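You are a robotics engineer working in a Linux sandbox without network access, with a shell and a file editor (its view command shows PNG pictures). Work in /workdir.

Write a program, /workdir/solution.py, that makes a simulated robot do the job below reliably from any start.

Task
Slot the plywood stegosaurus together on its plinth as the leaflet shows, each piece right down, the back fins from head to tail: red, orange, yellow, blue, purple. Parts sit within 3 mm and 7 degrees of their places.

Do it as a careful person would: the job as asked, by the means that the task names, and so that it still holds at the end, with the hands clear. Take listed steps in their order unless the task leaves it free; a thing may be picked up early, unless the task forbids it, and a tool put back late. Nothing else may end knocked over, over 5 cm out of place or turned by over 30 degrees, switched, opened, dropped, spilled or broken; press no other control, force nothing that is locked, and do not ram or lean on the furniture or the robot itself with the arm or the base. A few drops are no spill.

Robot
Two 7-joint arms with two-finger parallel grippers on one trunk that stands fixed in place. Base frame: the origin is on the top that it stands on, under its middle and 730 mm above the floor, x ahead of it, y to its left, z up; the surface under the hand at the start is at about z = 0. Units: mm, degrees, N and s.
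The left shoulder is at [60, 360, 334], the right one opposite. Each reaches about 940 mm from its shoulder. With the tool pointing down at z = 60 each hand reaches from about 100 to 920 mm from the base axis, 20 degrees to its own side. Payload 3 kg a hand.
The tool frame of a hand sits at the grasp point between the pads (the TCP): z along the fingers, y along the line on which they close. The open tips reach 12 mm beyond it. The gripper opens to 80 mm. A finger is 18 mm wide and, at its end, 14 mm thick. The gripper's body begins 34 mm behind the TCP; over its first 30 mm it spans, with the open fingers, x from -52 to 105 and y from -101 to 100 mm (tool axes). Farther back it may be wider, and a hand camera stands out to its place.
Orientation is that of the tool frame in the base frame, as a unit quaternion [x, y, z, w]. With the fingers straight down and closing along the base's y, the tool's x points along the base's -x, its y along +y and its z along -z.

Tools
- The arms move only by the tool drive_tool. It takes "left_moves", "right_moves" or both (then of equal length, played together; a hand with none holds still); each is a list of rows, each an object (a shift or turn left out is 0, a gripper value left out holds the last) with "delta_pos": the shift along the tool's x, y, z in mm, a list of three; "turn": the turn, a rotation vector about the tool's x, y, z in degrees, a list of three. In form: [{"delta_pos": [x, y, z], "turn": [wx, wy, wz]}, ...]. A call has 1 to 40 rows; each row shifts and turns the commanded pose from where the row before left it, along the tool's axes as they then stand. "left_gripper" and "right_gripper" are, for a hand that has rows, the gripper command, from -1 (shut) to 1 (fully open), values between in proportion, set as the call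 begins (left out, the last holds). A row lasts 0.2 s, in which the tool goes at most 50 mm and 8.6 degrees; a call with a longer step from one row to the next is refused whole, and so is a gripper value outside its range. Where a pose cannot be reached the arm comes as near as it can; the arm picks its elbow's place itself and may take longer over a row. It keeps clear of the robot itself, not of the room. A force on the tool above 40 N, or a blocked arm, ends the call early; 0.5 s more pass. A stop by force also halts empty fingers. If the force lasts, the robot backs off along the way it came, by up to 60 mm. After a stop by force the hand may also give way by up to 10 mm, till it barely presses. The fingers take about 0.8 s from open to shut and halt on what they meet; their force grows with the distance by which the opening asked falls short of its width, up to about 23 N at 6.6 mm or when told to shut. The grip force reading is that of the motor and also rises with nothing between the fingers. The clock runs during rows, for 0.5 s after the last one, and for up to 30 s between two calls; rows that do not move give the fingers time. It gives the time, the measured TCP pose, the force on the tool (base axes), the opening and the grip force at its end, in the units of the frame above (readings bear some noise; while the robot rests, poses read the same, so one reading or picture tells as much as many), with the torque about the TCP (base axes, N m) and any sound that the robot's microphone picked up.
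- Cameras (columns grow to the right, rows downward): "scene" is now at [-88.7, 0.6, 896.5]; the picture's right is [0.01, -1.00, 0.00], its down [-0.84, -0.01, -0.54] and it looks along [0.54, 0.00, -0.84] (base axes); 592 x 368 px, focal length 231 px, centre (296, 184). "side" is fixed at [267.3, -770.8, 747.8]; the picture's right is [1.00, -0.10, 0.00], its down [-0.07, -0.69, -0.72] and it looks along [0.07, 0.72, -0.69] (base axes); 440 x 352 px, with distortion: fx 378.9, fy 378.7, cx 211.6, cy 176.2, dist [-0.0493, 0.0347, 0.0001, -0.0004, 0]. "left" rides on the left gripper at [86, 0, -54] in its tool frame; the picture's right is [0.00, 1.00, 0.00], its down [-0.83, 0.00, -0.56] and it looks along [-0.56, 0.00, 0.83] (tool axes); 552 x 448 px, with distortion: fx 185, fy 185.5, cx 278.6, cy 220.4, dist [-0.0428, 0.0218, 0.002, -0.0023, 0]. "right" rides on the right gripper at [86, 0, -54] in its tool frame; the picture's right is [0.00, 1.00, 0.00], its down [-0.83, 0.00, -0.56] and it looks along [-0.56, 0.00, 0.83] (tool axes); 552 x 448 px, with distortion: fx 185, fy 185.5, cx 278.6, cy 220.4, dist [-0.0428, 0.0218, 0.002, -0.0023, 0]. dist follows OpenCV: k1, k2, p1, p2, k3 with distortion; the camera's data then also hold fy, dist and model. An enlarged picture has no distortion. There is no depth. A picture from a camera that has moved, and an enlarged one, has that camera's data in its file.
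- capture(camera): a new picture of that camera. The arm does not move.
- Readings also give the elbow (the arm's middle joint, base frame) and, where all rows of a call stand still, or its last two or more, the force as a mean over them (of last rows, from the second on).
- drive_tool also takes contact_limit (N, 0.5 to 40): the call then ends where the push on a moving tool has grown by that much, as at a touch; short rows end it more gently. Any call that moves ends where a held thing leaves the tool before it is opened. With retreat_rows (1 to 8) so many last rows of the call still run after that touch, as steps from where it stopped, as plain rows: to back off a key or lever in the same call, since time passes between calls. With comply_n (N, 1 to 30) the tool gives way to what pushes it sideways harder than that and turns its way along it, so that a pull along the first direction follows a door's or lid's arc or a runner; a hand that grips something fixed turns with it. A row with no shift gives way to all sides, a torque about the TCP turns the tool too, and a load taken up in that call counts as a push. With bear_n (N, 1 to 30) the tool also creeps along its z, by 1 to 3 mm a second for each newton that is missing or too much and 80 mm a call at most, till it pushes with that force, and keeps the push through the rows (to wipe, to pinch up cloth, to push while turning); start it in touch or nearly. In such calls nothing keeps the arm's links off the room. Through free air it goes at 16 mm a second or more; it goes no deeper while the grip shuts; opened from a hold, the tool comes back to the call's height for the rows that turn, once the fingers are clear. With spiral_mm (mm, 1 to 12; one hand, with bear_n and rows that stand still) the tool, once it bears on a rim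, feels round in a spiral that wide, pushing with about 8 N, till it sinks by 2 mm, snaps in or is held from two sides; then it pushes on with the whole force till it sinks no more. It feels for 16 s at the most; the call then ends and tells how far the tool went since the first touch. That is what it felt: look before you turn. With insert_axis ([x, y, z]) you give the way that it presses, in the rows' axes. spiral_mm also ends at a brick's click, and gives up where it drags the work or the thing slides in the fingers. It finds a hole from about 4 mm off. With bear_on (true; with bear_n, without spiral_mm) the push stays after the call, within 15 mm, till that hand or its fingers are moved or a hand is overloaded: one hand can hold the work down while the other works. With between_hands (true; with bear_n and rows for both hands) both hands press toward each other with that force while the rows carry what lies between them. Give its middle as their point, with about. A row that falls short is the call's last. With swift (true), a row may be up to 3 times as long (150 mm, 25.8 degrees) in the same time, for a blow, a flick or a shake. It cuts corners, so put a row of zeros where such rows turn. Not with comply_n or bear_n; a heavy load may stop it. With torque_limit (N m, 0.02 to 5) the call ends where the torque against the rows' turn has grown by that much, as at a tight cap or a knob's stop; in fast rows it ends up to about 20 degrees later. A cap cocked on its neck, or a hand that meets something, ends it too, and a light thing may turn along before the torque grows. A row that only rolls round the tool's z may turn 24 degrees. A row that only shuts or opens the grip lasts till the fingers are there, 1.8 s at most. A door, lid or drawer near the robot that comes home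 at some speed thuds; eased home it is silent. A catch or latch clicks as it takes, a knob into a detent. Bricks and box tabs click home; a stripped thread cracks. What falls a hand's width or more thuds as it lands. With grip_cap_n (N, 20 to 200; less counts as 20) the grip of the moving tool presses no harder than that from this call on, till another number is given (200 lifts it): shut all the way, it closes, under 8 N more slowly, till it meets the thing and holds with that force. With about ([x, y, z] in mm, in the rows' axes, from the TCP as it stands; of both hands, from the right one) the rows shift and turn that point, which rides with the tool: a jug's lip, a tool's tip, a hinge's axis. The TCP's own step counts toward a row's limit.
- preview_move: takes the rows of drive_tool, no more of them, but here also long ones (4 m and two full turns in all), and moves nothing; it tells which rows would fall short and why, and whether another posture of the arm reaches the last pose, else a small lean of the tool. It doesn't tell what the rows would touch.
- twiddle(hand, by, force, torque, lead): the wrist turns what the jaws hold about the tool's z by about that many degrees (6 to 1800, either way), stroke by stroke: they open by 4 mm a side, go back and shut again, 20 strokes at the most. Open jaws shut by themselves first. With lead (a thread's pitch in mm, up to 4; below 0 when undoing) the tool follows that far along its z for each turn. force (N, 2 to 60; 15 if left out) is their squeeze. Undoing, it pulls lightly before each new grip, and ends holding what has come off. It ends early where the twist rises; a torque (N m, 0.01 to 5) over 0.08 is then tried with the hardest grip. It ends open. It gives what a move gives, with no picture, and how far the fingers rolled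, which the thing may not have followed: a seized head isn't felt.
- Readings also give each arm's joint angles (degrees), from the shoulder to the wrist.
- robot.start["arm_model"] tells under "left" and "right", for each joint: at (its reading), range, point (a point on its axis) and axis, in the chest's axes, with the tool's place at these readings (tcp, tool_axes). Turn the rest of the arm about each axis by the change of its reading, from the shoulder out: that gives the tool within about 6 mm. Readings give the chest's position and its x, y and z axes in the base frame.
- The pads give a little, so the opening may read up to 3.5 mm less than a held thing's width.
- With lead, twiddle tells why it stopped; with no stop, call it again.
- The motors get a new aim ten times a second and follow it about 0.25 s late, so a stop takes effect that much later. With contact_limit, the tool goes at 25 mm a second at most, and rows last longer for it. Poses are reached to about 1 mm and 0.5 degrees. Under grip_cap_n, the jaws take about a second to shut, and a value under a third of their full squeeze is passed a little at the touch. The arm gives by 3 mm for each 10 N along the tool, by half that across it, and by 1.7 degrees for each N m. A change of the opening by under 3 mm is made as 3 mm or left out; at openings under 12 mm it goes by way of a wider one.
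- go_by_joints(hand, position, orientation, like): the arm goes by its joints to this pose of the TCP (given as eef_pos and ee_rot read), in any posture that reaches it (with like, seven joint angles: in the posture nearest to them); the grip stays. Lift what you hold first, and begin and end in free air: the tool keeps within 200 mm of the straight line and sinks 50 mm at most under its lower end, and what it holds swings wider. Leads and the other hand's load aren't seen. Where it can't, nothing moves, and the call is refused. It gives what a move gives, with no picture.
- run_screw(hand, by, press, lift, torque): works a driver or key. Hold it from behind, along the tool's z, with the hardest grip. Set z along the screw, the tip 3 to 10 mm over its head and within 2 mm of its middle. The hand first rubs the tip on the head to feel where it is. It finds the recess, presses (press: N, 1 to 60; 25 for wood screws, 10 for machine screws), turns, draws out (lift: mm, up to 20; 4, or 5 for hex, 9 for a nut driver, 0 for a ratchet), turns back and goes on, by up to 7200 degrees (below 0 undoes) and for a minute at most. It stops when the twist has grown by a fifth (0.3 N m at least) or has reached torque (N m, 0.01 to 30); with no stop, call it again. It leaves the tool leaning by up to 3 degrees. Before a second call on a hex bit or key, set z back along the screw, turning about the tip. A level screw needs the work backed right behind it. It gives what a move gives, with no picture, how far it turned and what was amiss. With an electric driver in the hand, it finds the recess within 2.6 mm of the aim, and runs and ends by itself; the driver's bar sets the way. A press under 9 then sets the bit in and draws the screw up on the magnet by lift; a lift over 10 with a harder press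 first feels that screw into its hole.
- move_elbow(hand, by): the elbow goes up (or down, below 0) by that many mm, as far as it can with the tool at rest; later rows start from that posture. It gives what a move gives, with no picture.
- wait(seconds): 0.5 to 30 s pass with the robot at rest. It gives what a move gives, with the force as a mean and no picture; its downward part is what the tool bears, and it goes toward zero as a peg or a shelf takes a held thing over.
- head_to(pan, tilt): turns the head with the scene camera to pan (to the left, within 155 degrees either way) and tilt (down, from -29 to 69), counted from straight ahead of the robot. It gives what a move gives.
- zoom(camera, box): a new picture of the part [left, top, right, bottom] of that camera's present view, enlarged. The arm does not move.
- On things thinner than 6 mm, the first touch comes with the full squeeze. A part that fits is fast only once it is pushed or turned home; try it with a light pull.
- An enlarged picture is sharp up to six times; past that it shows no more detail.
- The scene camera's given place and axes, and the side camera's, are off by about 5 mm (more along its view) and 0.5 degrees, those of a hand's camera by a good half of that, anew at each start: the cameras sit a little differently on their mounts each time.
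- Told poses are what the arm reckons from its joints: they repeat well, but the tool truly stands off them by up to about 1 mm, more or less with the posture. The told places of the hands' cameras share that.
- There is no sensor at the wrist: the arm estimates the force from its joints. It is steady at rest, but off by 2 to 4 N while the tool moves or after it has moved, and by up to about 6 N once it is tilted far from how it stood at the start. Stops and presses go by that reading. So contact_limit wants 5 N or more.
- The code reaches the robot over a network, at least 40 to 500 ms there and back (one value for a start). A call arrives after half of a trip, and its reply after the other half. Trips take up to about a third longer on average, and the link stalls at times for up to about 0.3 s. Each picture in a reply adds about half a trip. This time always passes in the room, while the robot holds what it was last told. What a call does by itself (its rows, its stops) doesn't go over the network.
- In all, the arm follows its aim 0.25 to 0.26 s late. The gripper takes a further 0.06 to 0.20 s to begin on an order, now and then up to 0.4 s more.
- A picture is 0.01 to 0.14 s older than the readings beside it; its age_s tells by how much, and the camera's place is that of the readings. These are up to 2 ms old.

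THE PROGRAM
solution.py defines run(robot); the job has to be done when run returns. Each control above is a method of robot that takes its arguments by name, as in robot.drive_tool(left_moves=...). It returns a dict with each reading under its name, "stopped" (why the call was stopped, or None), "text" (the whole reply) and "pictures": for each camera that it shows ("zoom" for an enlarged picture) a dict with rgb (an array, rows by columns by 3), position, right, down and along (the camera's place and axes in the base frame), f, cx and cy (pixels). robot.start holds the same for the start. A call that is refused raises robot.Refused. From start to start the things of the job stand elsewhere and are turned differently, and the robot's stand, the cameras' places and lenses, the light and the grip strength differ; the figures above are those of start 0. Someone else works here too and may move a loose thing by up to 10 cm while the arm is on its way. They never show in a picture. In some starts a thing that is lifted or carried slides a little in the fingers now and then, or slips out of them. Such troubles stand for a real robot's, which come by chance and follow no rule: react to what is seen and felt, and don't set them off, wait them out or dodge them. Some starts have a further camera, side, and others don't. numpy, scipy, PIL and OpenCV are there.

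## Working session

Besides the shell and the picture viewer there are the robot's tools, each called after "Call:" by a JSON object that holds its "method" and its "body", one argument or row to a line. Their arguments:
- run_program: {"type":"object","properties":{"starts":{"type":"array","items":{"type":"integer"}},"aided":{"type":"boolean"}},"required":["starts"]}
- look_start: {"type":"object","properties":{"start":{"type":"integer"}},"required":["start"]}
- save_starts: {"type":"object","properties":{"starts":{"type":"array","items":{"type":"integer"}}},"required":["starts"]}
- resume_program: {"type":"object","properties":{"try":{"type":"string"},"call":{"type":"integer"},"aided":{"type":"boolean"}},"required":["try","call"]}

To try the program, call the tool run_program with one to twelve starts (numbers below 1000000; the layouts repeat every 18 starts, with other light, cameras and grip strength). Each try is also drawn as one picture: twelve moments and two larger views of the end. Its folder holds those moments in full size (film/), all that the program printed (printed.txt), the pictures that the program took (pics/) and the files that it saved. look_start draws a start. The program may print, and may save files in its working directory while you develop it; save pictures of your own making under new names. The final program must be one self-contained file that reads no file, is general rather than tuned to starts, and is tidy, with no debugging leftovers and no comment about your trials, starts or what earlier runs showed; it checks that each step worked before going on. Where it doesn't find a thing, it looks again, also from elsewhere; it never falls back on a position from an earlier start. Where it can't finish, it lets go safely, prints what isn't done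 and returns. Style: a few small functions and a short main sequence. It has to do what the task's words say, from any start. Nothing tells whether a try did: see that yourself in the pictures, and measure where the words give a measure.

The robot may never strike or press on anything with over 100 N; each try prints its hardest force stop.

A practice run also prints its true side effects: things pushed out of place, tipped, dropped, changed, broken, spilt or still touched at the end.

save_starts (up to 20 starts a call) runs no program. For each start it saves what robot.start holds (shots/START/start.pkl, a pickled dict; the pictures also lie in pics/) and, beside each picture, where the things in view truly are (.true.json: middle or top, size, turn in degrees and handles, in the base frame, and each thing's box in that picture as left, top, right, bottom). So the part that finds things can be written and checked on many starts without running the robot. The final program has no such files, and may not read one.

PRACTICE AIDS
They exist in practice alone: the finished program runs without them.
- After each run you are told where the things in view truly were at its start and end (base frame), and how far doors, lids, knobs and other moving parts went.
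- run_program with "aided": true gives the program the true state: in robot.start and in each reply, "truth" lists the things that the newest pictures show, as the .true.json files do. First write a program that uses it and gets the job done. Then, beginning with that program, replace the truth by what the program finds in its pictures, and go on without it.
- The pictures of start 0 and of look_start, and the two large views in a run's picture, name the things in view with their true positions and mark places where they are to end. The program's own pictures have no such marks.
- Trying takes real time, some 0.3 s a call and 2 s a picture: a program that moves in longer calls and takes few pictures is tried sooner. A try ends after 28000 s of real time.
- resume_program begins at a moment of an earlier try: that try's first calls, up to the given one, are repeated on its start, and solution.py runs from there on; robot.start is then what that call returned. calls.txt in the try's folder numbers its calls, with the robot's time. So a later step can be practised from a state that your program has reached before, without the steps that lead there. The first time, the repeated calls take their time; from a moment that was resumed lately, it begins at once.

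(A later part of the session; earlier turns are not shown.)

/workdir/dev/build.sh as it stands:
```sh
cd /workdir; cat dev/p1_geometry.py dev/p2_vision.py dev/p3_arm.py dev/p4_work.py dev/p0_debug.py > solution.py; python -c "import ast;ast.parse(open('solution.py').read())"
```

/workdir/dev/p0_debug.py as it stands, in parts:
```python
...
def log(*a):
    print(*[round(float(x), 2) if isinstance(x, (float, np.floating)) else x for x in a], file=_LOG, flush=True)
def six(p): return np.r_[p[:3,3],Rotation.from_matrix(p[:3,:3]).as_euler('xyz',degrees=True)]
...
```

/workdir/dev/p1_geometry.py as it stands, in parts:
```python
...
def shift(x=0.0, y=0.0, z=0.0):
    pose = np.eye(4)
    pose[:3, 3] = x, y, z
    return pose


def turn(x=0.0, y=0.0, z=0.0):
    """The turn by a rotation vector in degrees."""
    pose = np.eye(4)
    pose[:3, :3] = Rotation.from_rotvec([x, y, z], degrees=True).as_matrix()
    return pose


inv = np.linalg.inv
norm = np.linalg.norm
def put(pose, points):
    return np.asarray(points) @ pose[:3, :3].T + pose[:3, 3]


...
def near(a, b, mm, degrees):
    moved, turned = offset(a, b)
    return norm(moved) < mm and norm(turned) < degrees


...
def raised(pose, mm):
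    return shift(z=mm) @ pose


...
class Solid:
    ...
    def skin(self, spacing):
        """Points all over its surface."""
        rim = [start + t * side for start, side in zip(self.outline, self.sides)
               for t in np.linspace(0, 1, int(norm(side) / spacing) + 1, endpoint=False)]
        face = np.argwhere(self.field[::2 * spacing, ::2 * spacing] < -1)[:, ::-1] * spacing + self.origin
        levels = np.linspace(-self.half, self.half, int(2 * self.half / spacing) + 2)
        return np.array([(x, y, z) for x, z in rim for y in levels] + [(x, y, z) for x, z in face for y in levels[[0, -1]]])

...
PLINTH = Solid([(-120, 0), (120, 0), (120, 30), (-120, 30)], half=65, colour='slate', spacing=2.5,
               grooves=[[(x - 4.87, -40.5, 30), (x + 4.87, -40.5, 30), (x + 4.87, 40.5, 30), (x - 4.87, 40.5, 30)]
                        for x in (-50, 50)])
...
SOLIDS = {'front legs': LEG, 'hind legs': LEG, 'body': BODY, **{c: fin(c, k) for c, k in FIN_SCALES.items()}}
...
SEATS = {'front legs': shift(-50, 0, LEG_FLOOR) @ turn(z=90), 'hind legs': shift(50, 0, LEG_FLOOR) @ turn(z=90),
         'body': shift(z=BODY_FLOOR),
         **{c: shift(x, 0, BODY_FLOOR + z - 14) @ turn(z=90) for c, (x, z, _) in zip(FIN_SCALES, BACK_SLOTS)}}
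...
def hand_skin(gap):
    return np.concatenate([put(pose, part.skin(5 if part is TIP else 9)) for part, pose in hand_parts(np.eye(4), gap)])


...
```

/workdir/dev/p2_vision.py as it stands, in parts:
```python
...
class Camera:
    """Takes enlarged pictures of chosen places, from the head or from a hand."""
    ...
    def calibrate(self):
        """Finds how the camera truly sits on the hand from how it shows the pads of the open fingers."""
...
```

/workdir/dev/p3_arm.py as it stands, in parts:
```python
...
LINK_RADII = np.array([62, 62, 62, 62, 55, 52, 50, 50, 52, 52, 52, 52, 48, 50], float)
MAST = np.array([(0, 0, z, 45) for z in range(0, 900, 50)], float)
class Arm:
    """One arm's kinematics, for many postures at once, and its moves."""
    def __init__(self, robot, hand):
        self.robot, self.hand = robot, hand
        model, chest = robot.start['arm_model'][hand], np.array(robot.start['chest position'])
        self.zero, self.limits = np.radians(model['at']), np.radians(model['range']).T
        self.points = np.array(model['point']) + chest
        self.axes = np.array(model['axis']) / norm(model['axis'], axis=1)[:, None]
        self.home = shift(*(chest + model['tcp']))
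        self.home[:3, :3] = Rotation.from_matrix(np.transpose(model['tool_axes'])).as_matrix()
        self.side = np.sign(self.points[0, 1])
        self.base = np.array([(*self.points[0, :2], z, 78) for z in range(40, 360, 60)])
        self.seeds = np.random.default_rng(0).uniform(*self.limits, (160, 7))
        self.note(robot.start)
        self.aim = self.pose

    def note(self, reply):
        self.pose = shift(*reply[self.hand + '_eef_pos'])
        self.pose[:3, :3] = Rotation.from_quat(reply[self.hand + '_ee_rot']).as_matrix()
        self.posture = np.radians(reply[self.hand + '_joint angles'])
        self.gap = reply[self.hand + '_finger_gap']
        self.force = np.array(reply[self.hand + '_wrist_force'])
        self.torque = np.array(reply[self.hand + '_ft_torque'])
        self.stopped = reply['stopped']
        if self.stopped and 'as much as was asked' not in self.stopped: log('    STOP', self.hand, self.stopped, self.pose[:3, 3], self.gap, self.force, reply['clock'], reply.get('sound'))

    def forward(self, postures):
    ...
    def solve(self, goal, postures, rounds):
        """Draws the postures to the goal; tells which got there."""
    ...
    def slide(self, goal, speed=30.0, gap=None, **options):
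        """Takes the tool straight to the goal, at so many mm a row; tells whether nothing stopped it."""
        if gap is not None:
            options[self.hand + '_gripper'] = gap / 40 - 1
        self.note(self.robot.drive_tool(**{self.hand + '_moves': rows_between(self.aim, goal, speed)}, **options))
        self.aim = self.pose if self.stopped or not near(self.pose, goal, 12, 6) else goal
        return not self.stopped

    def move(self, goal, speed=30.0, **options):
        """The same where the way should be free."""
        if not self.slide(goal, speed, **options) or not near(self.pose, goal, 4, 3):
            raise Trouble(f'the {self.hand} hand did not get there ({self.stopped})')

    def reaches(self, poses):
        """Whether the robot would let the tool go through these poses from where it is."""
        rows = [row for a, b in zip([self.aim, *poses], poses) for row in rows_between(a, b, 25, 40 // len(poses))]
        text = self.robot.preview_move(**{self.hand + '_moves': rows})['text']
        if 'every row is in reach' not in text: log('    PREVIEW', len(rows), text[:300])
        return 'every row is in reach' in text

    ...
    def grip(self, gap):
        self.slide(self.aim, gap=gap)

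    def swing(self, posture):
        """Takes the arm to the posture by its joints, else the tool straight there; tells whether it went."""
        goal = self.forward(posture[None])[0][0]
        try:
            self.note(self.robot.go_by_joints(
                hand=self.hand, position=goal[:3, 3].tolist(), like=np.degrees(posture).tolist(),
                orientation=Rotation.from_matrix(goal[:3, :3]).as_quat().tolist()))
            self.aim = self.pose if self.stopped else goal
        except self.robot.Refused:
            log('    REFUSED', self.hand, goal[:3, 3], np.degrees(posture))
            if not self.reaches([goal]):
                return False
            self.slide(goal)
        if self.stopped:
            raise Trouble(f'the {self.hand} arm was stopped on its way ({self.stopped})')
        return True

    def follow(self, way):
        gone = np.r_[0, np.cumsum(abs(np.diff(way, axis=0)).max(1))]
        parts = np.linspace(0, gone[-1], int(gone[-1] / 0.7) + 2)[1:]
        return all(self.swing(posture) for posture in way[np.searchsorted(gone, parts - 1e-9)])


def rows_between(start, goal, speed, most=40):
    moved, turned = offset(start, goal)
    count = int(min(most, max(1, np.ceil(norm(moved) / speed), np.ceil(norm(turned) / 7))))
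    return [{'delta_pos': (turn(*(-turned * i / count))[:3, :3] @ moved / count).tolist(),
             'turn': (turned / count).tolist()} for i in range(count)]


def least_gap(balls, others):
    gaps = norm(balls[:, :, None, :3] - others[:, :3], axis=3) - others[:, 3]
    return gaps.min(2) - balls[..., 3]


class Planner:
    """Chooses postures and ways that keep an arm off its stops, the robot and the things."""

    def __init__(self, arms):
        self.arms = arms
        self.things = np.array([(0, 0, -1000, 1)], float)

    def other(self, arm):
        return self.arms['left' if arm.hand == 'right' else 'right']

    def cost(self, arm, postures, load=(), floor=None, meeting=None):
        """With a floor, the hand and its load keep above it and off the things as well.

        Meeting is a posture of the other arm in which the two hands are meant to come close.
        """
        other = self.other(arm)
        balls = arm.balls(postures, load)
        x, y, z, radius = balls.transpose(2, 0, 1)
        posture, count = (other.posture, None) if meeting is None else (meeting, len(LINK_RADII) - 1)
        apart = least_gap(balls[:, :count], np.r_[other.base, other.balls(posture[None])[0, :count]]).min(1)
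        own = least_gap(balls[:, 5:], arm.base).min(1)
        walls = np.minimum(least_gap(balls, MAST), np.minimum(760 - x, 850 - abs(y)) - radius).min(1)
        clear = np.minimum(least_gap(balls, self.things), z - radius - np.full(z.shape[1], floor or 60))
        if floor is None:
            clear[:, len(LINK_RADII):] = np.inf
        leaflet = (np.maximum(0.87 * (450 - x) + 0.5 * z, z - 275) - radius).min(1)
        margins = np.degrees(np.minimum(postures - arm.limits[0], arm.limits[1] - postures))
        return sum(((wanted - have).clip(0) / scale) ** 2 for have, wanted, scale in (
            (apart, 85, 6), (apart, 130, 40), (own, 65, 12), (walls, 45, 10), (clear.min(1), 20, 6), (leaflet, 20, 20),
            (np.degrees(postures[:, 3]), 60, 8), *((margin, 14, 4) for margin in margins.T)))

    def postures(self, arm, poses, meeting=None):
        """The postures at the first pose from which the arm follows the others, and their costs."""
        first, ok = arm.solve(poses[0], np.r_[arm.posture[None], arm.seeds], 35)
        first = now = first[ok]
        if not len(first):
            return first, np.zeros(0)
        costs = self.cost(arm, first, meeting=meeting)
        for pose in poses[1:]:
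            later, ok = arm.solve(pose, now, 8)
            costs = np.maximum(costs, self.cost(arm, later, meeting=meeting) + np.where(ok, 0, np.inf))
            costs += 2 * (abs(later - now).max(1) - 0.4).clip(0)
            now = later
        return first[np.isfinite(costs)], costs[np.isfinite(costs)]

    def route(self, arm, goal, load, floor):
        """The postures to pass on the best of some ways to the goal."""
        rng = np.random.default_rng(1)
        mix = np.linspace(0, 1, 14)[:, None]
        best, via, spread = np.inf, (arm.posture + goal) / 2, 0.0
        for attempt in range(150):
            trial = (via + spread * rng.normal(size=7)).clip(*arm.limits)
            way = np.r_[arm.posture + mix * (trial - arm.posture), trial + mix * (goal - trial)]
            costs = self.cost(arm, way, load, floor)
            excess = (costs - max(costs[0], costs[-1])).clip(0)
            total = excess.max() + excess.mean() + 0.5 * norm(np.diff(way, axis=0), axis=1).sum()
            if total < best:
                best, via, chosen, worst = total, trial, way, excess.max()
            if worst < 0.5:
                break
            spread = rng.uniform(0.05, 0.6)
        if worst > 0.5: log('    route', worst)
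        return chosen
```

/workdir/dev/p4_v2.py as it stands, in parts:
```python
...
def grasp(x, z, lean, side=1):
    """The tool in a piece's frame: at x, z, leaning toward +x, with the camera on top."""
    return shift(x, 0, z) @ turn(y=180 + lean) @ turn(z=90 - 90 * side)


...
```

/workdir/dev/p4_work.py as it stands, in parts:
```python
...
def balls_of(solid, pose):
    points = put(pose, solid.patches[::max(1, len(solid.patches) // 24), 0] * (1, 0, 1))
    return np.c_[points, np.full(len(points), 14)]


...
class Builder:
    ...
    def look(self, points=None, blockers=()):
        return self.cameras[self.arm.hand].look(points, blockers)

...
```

```bash
cd /workdir && cp dev/p4_work.py dev/p4_v3.py && cp dev/p3_arm.py dev/p3_v3.py && python - <<'E'
import re
p=open('dev/p3_arm.py').read()
def sub(s,a,b):
    assert s.count(a)==1,(s.count(a),a); return s.replace(a,b)
p=sub(p,"""        self.aim = self.pose

    def note""","""        self.aim, self.rest = self.pose, self.posture

    def note""")
p=sub(p,"""        self.force = np.array(reply[self.hand + '_wrist_force'])
        self.torque = np.array(reply[self.hand + '_ft_torque'])
""","""        self.force = np.array(reply[self.hand + '_wrist_force'])  #D
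""")
p=sub(p,"reply['clock'], reply.get('sound'))\n","reply['clock'], reply.get('sound'))  #D\n")
p=sub(p,"text[:300])\n","text[:300])  #D\n")
p=sub(p,"goal[:3, 3], np.degrees(posture))\n","goal[:3, 3], np.degrees(posture))  #D\n")
a=p.index("    def follow(self, way):"); b=p.index("def rows_between")
p=p[:a].rstrip()+"\n\n\n"+p[b:]
a=p.index("class Planner:")
p=p[:a]+'''def strains(arm, postures, other, beside, meeting=False, load=(), things=None):
    """How near the postures come to each thing that the arm must keep off; above 4 is too near for passing.

    The other arm is in the posture beside; at a meeting the two hands may come close.
    The things are balls; where they are given, the hand and its load are to pass well over the top, too.
    """
    balls, links = arm.balls(postures, load), len(LINK_RADII)
    x, y, z, radius = balls.transpose(2, 0, 1)
    count = links - 1 if meeting else None
    apart = least_gap(balls[:, :count], np.r_[other.base, other.balls(beside[None])[0, :count]]).min(1)
    own = least_gap(balls[:, 5:], arm.base).min(1)
    walls = np.minimum(least_gap(balls, MAST), np.minimum(760 - x, 850 - abs(y)) - radius).min(1)
    leaflet = (np.maximum(0.87 * (450 - x) + 0.5 * z, z - 275) - radius).min(1)
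    clear = least_gap(balls, things)
    margins = np.degrees(np.minimum(postures - arm.limits[0], arm.limits[1] - postures))
'''
p=p[:p.index("def strains")]+'''class Planner:
    """Chooses postures and ways that keep an arm off its stops, the robot, the walls and the things.

    The other arm stands in the given posture; at a meeting the two hands may come close.
    The things, and the load in the tool's frame, are balls.
    """

    def __init__(self, arm, other, posture, things, load=(), meeting=False):
        self.arm, self.things, self.load = arm, things, load
        self.count = len(LINK_RADII) - 1 if meeting else None
        self.other = np.r_[other.base, other.balls(posture[None])[0, :self.count]]

    def strains(self, postures, passing=False):
        """A cost for each thing to keep off, by posture. In passing, the hand and its load keep high as well."""
        arm, balls = self.arm, self.arm.balls(postures, self.load if passing else ())
        x, y, z, radius = balls.transpose(2, 0, 1)
        apart = least_gap(balls[:, :self.count], self.other).min(1)
        own = least_gap(balls[:, 5:], arm.base).min(1)
        walls = np.minimum(least_gap(balls, MAST), np.minimum(760 - x, 850 - abs(y)) - radius).min(1)
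        leaflet = (np.maximum(0.87 * (450 - x) + 0.5 * z, z - 275) - radius).min(1)
        clear = np.minimum(least_gap(balls, self.things), z - radius - (115 if passing else 40))
        links, hand = (part.min(1) for part in np.split(clear, [len(LINK_RADII)], 1))
        margins = np.degrees(np.minimum(postures - arm.limits[0], arm.limits[1] - postures))
        return np.array([((wanted - have).clip(0) / scale) ** 2 for have, wanted, scale in (
            (apart, 85, 6), (apart, 130, 40), (own, 65, 12), (walls, 50, 5), (leaflet, 20, 20), (links, 20, 4),
            (hand, 20 if passing else -np.inf, 6), (np.degrees(postures[:, 3]), 60, 8),
            *((margin, 14, 4) for margin in margins.T))])

    def postures(self, poses):
        """The postures at the first pose from which the arm follows the others, and their costs."""
        first, ok = self.arm.solve(poses[0], np.r_[self.arm.posture[None], self.arm.seeds], 35)
        first = now = first[ok]
        if not len(first):
            return first, np.zeros(0)
        costs = self.strains(first).sum(0)
        for pose in poses[1:]:
            later, ok = self.arm.solve(pose, now, 8)
            costs = np.maximum(costs, self.strains(later).sum(0) + np.where(ok, 0, np.inf))
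            costs += 2 * (abs(later - now).max(1) - 0.4).clip(0)
            now = later
        return first[np.isfinite(costs)], costs[np.isfinite(costs)]

    def cost(self, poses):
        return self.postures(poses)[1].min(initial=np.inf)

    def route(self, goal):
        """Postures a short swing apart that lead to the goal and come no nearer to anything than its ends do."""
        rng, start = np.random.default_rng(1), self.arm.posture
        best, via, spread = np.inf, (start + goal) / 2, 0.0
        for _ in range(200):
            trial = (via + spread * rng.normal(size=7)).clip(*self.arm.limits)
            way = np.r_[np.linspace(start, trial, 14), np.linspace(trial, goal, 14)]
            strains = self.strains(way, passing=True)
            excess = (strains - strains[:, [0, -1]].max(1, keepdims=True)).clip(0).sum(0)
            total = excess.max() + excess.mean() + 0.5 * norm(np.diff(way, axis=0), axis=1).sum()
            if total < best:
                best, via, worst = total, trial, excess.max()
            if worst < 0.5:
                break
            spread = rng.uniform(0.05, 0.6)
        if worst > 0.5: log('    route', worst)  #D
        legs = [(start, via), (via, goal)] if spread else [(start, goal)]
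        return [step for a, b in legs for step in np.linspace(a, b, int(abs(b - a).max() / 0.6) + 2)[1:] if worst < 4]

    def go(self, goal):
        """Takes the arm to a posture, planning anew whenever it strays; tells whether it got there."""
        for _ in range(3):
            for step in (steps := self.route(goal)):
                if not self.arm.swing(step):
                    return False
                if step is not steps[-1] and abs(self.arm.posture - step).max() > 0.25:
                    log('    STRAYED', np.degrees(self.arm.posture - step))  #D
                    break
            else:
                return bool(steps)
        return False
'''
open('dev/p3_arm.py','w').write(p)
E
cat > /tmp/new4.py <<'E'
# ---------------------------------------------------------------- the work

AREA = np.array([(70, -720), (560, 640)])
SWEEP = np.array([(300, -420), (320, -160), (320, 100), (300, 360), (180, -100), (180, 150), (440, -300), (440, 0),
                  (250, -620)])
UPRIGHT = (10, 10, 0.7, 1.5, 1.5, 10)
IN_HAND = (10, 0.5, 10, 0.5, 10, 0.5)
SLIDES = np.array([shift(x, 0, z) @ turn(y=a) for x, z, a in product(range(-39, 40, 3), range(-39, 40, 3), range(-60, 61, 4))])
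SWINGS = np.array([shift(z=5) @ turn(y=a) @ shift(z=-5) for a in range(-120, 121, 4)])
DOWN = turn(y=180)
RELEASE, TOO_COSTLY = 16, 60


class Builder:
    def __init__(self, robot):
        self.robot = robot
        self.arms = [Arm(robot, hand) for hand in ('left', 'right')]
        self.cameras = {arm: Camera(robot, arm.hand, arm) for arm in self.arms}
        self.scene = Camera(robot, 'scene')
        self.plinth, self.seated, self.loose, self.racks = None, [], {}, {}
        self.arm, self.held, self.grasp = self.arms[0], None, None
        self.last_place, self.spoilt = None, []

    # -- what is where

    def model(self, but=None):
        """The plinth and what is seated on it."""
        places = {'plinth': (PLINTH, np.eye(4)), **{name: (SOLIDS[name], SEATS[name]) for name in self.seated}}
        return [(solid, self.plinth @ place) for name, (solid, place) in places.items()
                if name != but and self.plinth is not None]

    def strewn(self, but=None):
        """The loose pieces and their racks."""
        return [(SOLIDS[name], pose) for name, pose in self.loose.items() if name != but] + list(self.racks.values())

    def things(self, but=None):
        return self.model(but) + self.strewn(but)

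    def load(self):
        return SOLIDS[self.held], self.arm.pose @ inv(self.grasp.tool)

    def above(self, tool, name=None, grasp=None):
        """The tool's pose raised till the hand, and a piece in that grasp, are well over all things."""
        points = np.r_[hand_skin(80), put(inv(grasp.tool), SOLIDS[name].skin(5))] if grasp else hand_skin(80)
        ceiling = max([115] + [put(pose, solid.corners)[..., 2].max() for solid, pose in self.things()])
        return raised(tool, max(0, ceiling + 30 - put(tool, points)[:, 2].min()))

    # -- getting about

    def other(self, arm):
        return self.arms[arm is self.arms[0]]

    def planner(self, arm, beside=None, meeting=False):
        """Plans for an arm while the other stands in the posture beside, else at rest."""
        carried = self.held and arm is self.arm
        things = self.things() + ([self.load()] if self.held and not carried and beside is self.arm.posture else [])
        balls = np.concatenate([MAST[:1]] + [balls_of(*thing) for thing in things if thing[0].half < 10])
        load = balls_of(SOLIDS[self.held], inv(self.grasp.tool))[::2] if carried else ()
        return Planner(arm, self.other(arm), self.other(arm).rest if beside is None else beside, balls, load, meeting)

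    def travel(self, arm, poses, meeting=False):
        """Takes the tool to the first pose, in a posture from which it can follow the others; tells whether it could."""
        planner = self.planner(arm, self.other(arm).posture, meeting)
        postures, costs = planner.postures(poses)
        for _ in range(4):
            if costs.min(initial=np.inf) > TOO_COSTLY:
                break
            goal = postures[np.argmin(costs + 0.6 * abs(postures - arm.posture).sum(1) + 1e3 * (costs > TOO_COSTLY))]
            log('travel', arm.hand, poses[0][:3, 3], 'cost', costs.min(), np.degrees(goal).round())  #D
            if planner.go(goal) and arm.reaches(poses):
                arm.move(poses[0])
                return True
            others = abs(postures - goal).max(1) > 0.35
            postures, costs = postures[others], costs[others]
        return False

    def rise(self, arm):
        goal = self.above(arm.aim, self.held, self.grasp if arm is self.arm else None)
        arm.slide(goal, speed=20) or arm.slide(goal, speed=5, contact_limit=10)

    def park(self, arm):
        spot = shift(330, arm.side * 620, 340) @ DOWN
        self.rise(arm)
        arm.grip(80)
        if near(arm.pose, spot, 10, 10) or self.travel(arm, [spot]):
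            arm.rest = arm.posture

    def use(self, arm):
        self.arm = arm
        if self.other(arm).posture is not self.other(arm).rest:
            self.park(self.other(arm))

    def start(self):
        self.robot.head_to(pan=0, tilt=62)
        self.scene.look()
        for arm in self.arms:
            arm.slide(raised(arm.aim, max(0, 370 - arm.aim[2, 3])), gap=80)
        for arm in self.arms:
            self.park(arm)
            ok = self.cameras[arm].calibrate()
            log('calibrated', arm.hand, ok, six(inv(self.cameras[arm].told) @ self.cameras[arm].mount))  #D
E
grep -n "planner\|self.cameras\|self.arms\|self.cost" dev/p4_work.py | sed -n 12,60p | cut -c1-170
```

```text
172:            log('calibrated', hand, ok, six(inv(self.cameras[hand].told) @ self.cameras[hand].mount))
177:        return self.cameras[self.arm.hand].look(points, blockers)
183:                 for arm in self.arms.values() for lean in (20, 0, 40, -20)]
185:        for arm, poses in sorted(tours, key=lambda tour: self.cost(*tour) + 2 * (tour[0] is not self.arm))[:4]:
304:        return sorted(((self.cost(arm, way), seat, way) for seat, way in ways), key=lambda seating: seating[0])
334:                for arm in self.arms.values():
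335:                    cost = self.cost(arm, [*line(*way[:2], 3), way[2]]) + grasp.dislike + (arm is not self.arm)
438:                postures, costs = self.planner.postures(giver, [pose @ first.tool @ shift(z=z) for z in (0, -80)])
440:                    cost = self.cost(taker, [pose @ second.tool @ shift(z=z) for z in (-120, 0)], postures[costs.argmin()])
449:        giver, taker, solid = self.arm, self.planner.other(self.arm), SOLIDS[name]
463:                view = self.cameras[taker.hand].look(box_round(pose, solid, 12), hand_parts(giver.pose, giver.gap + 1))
```

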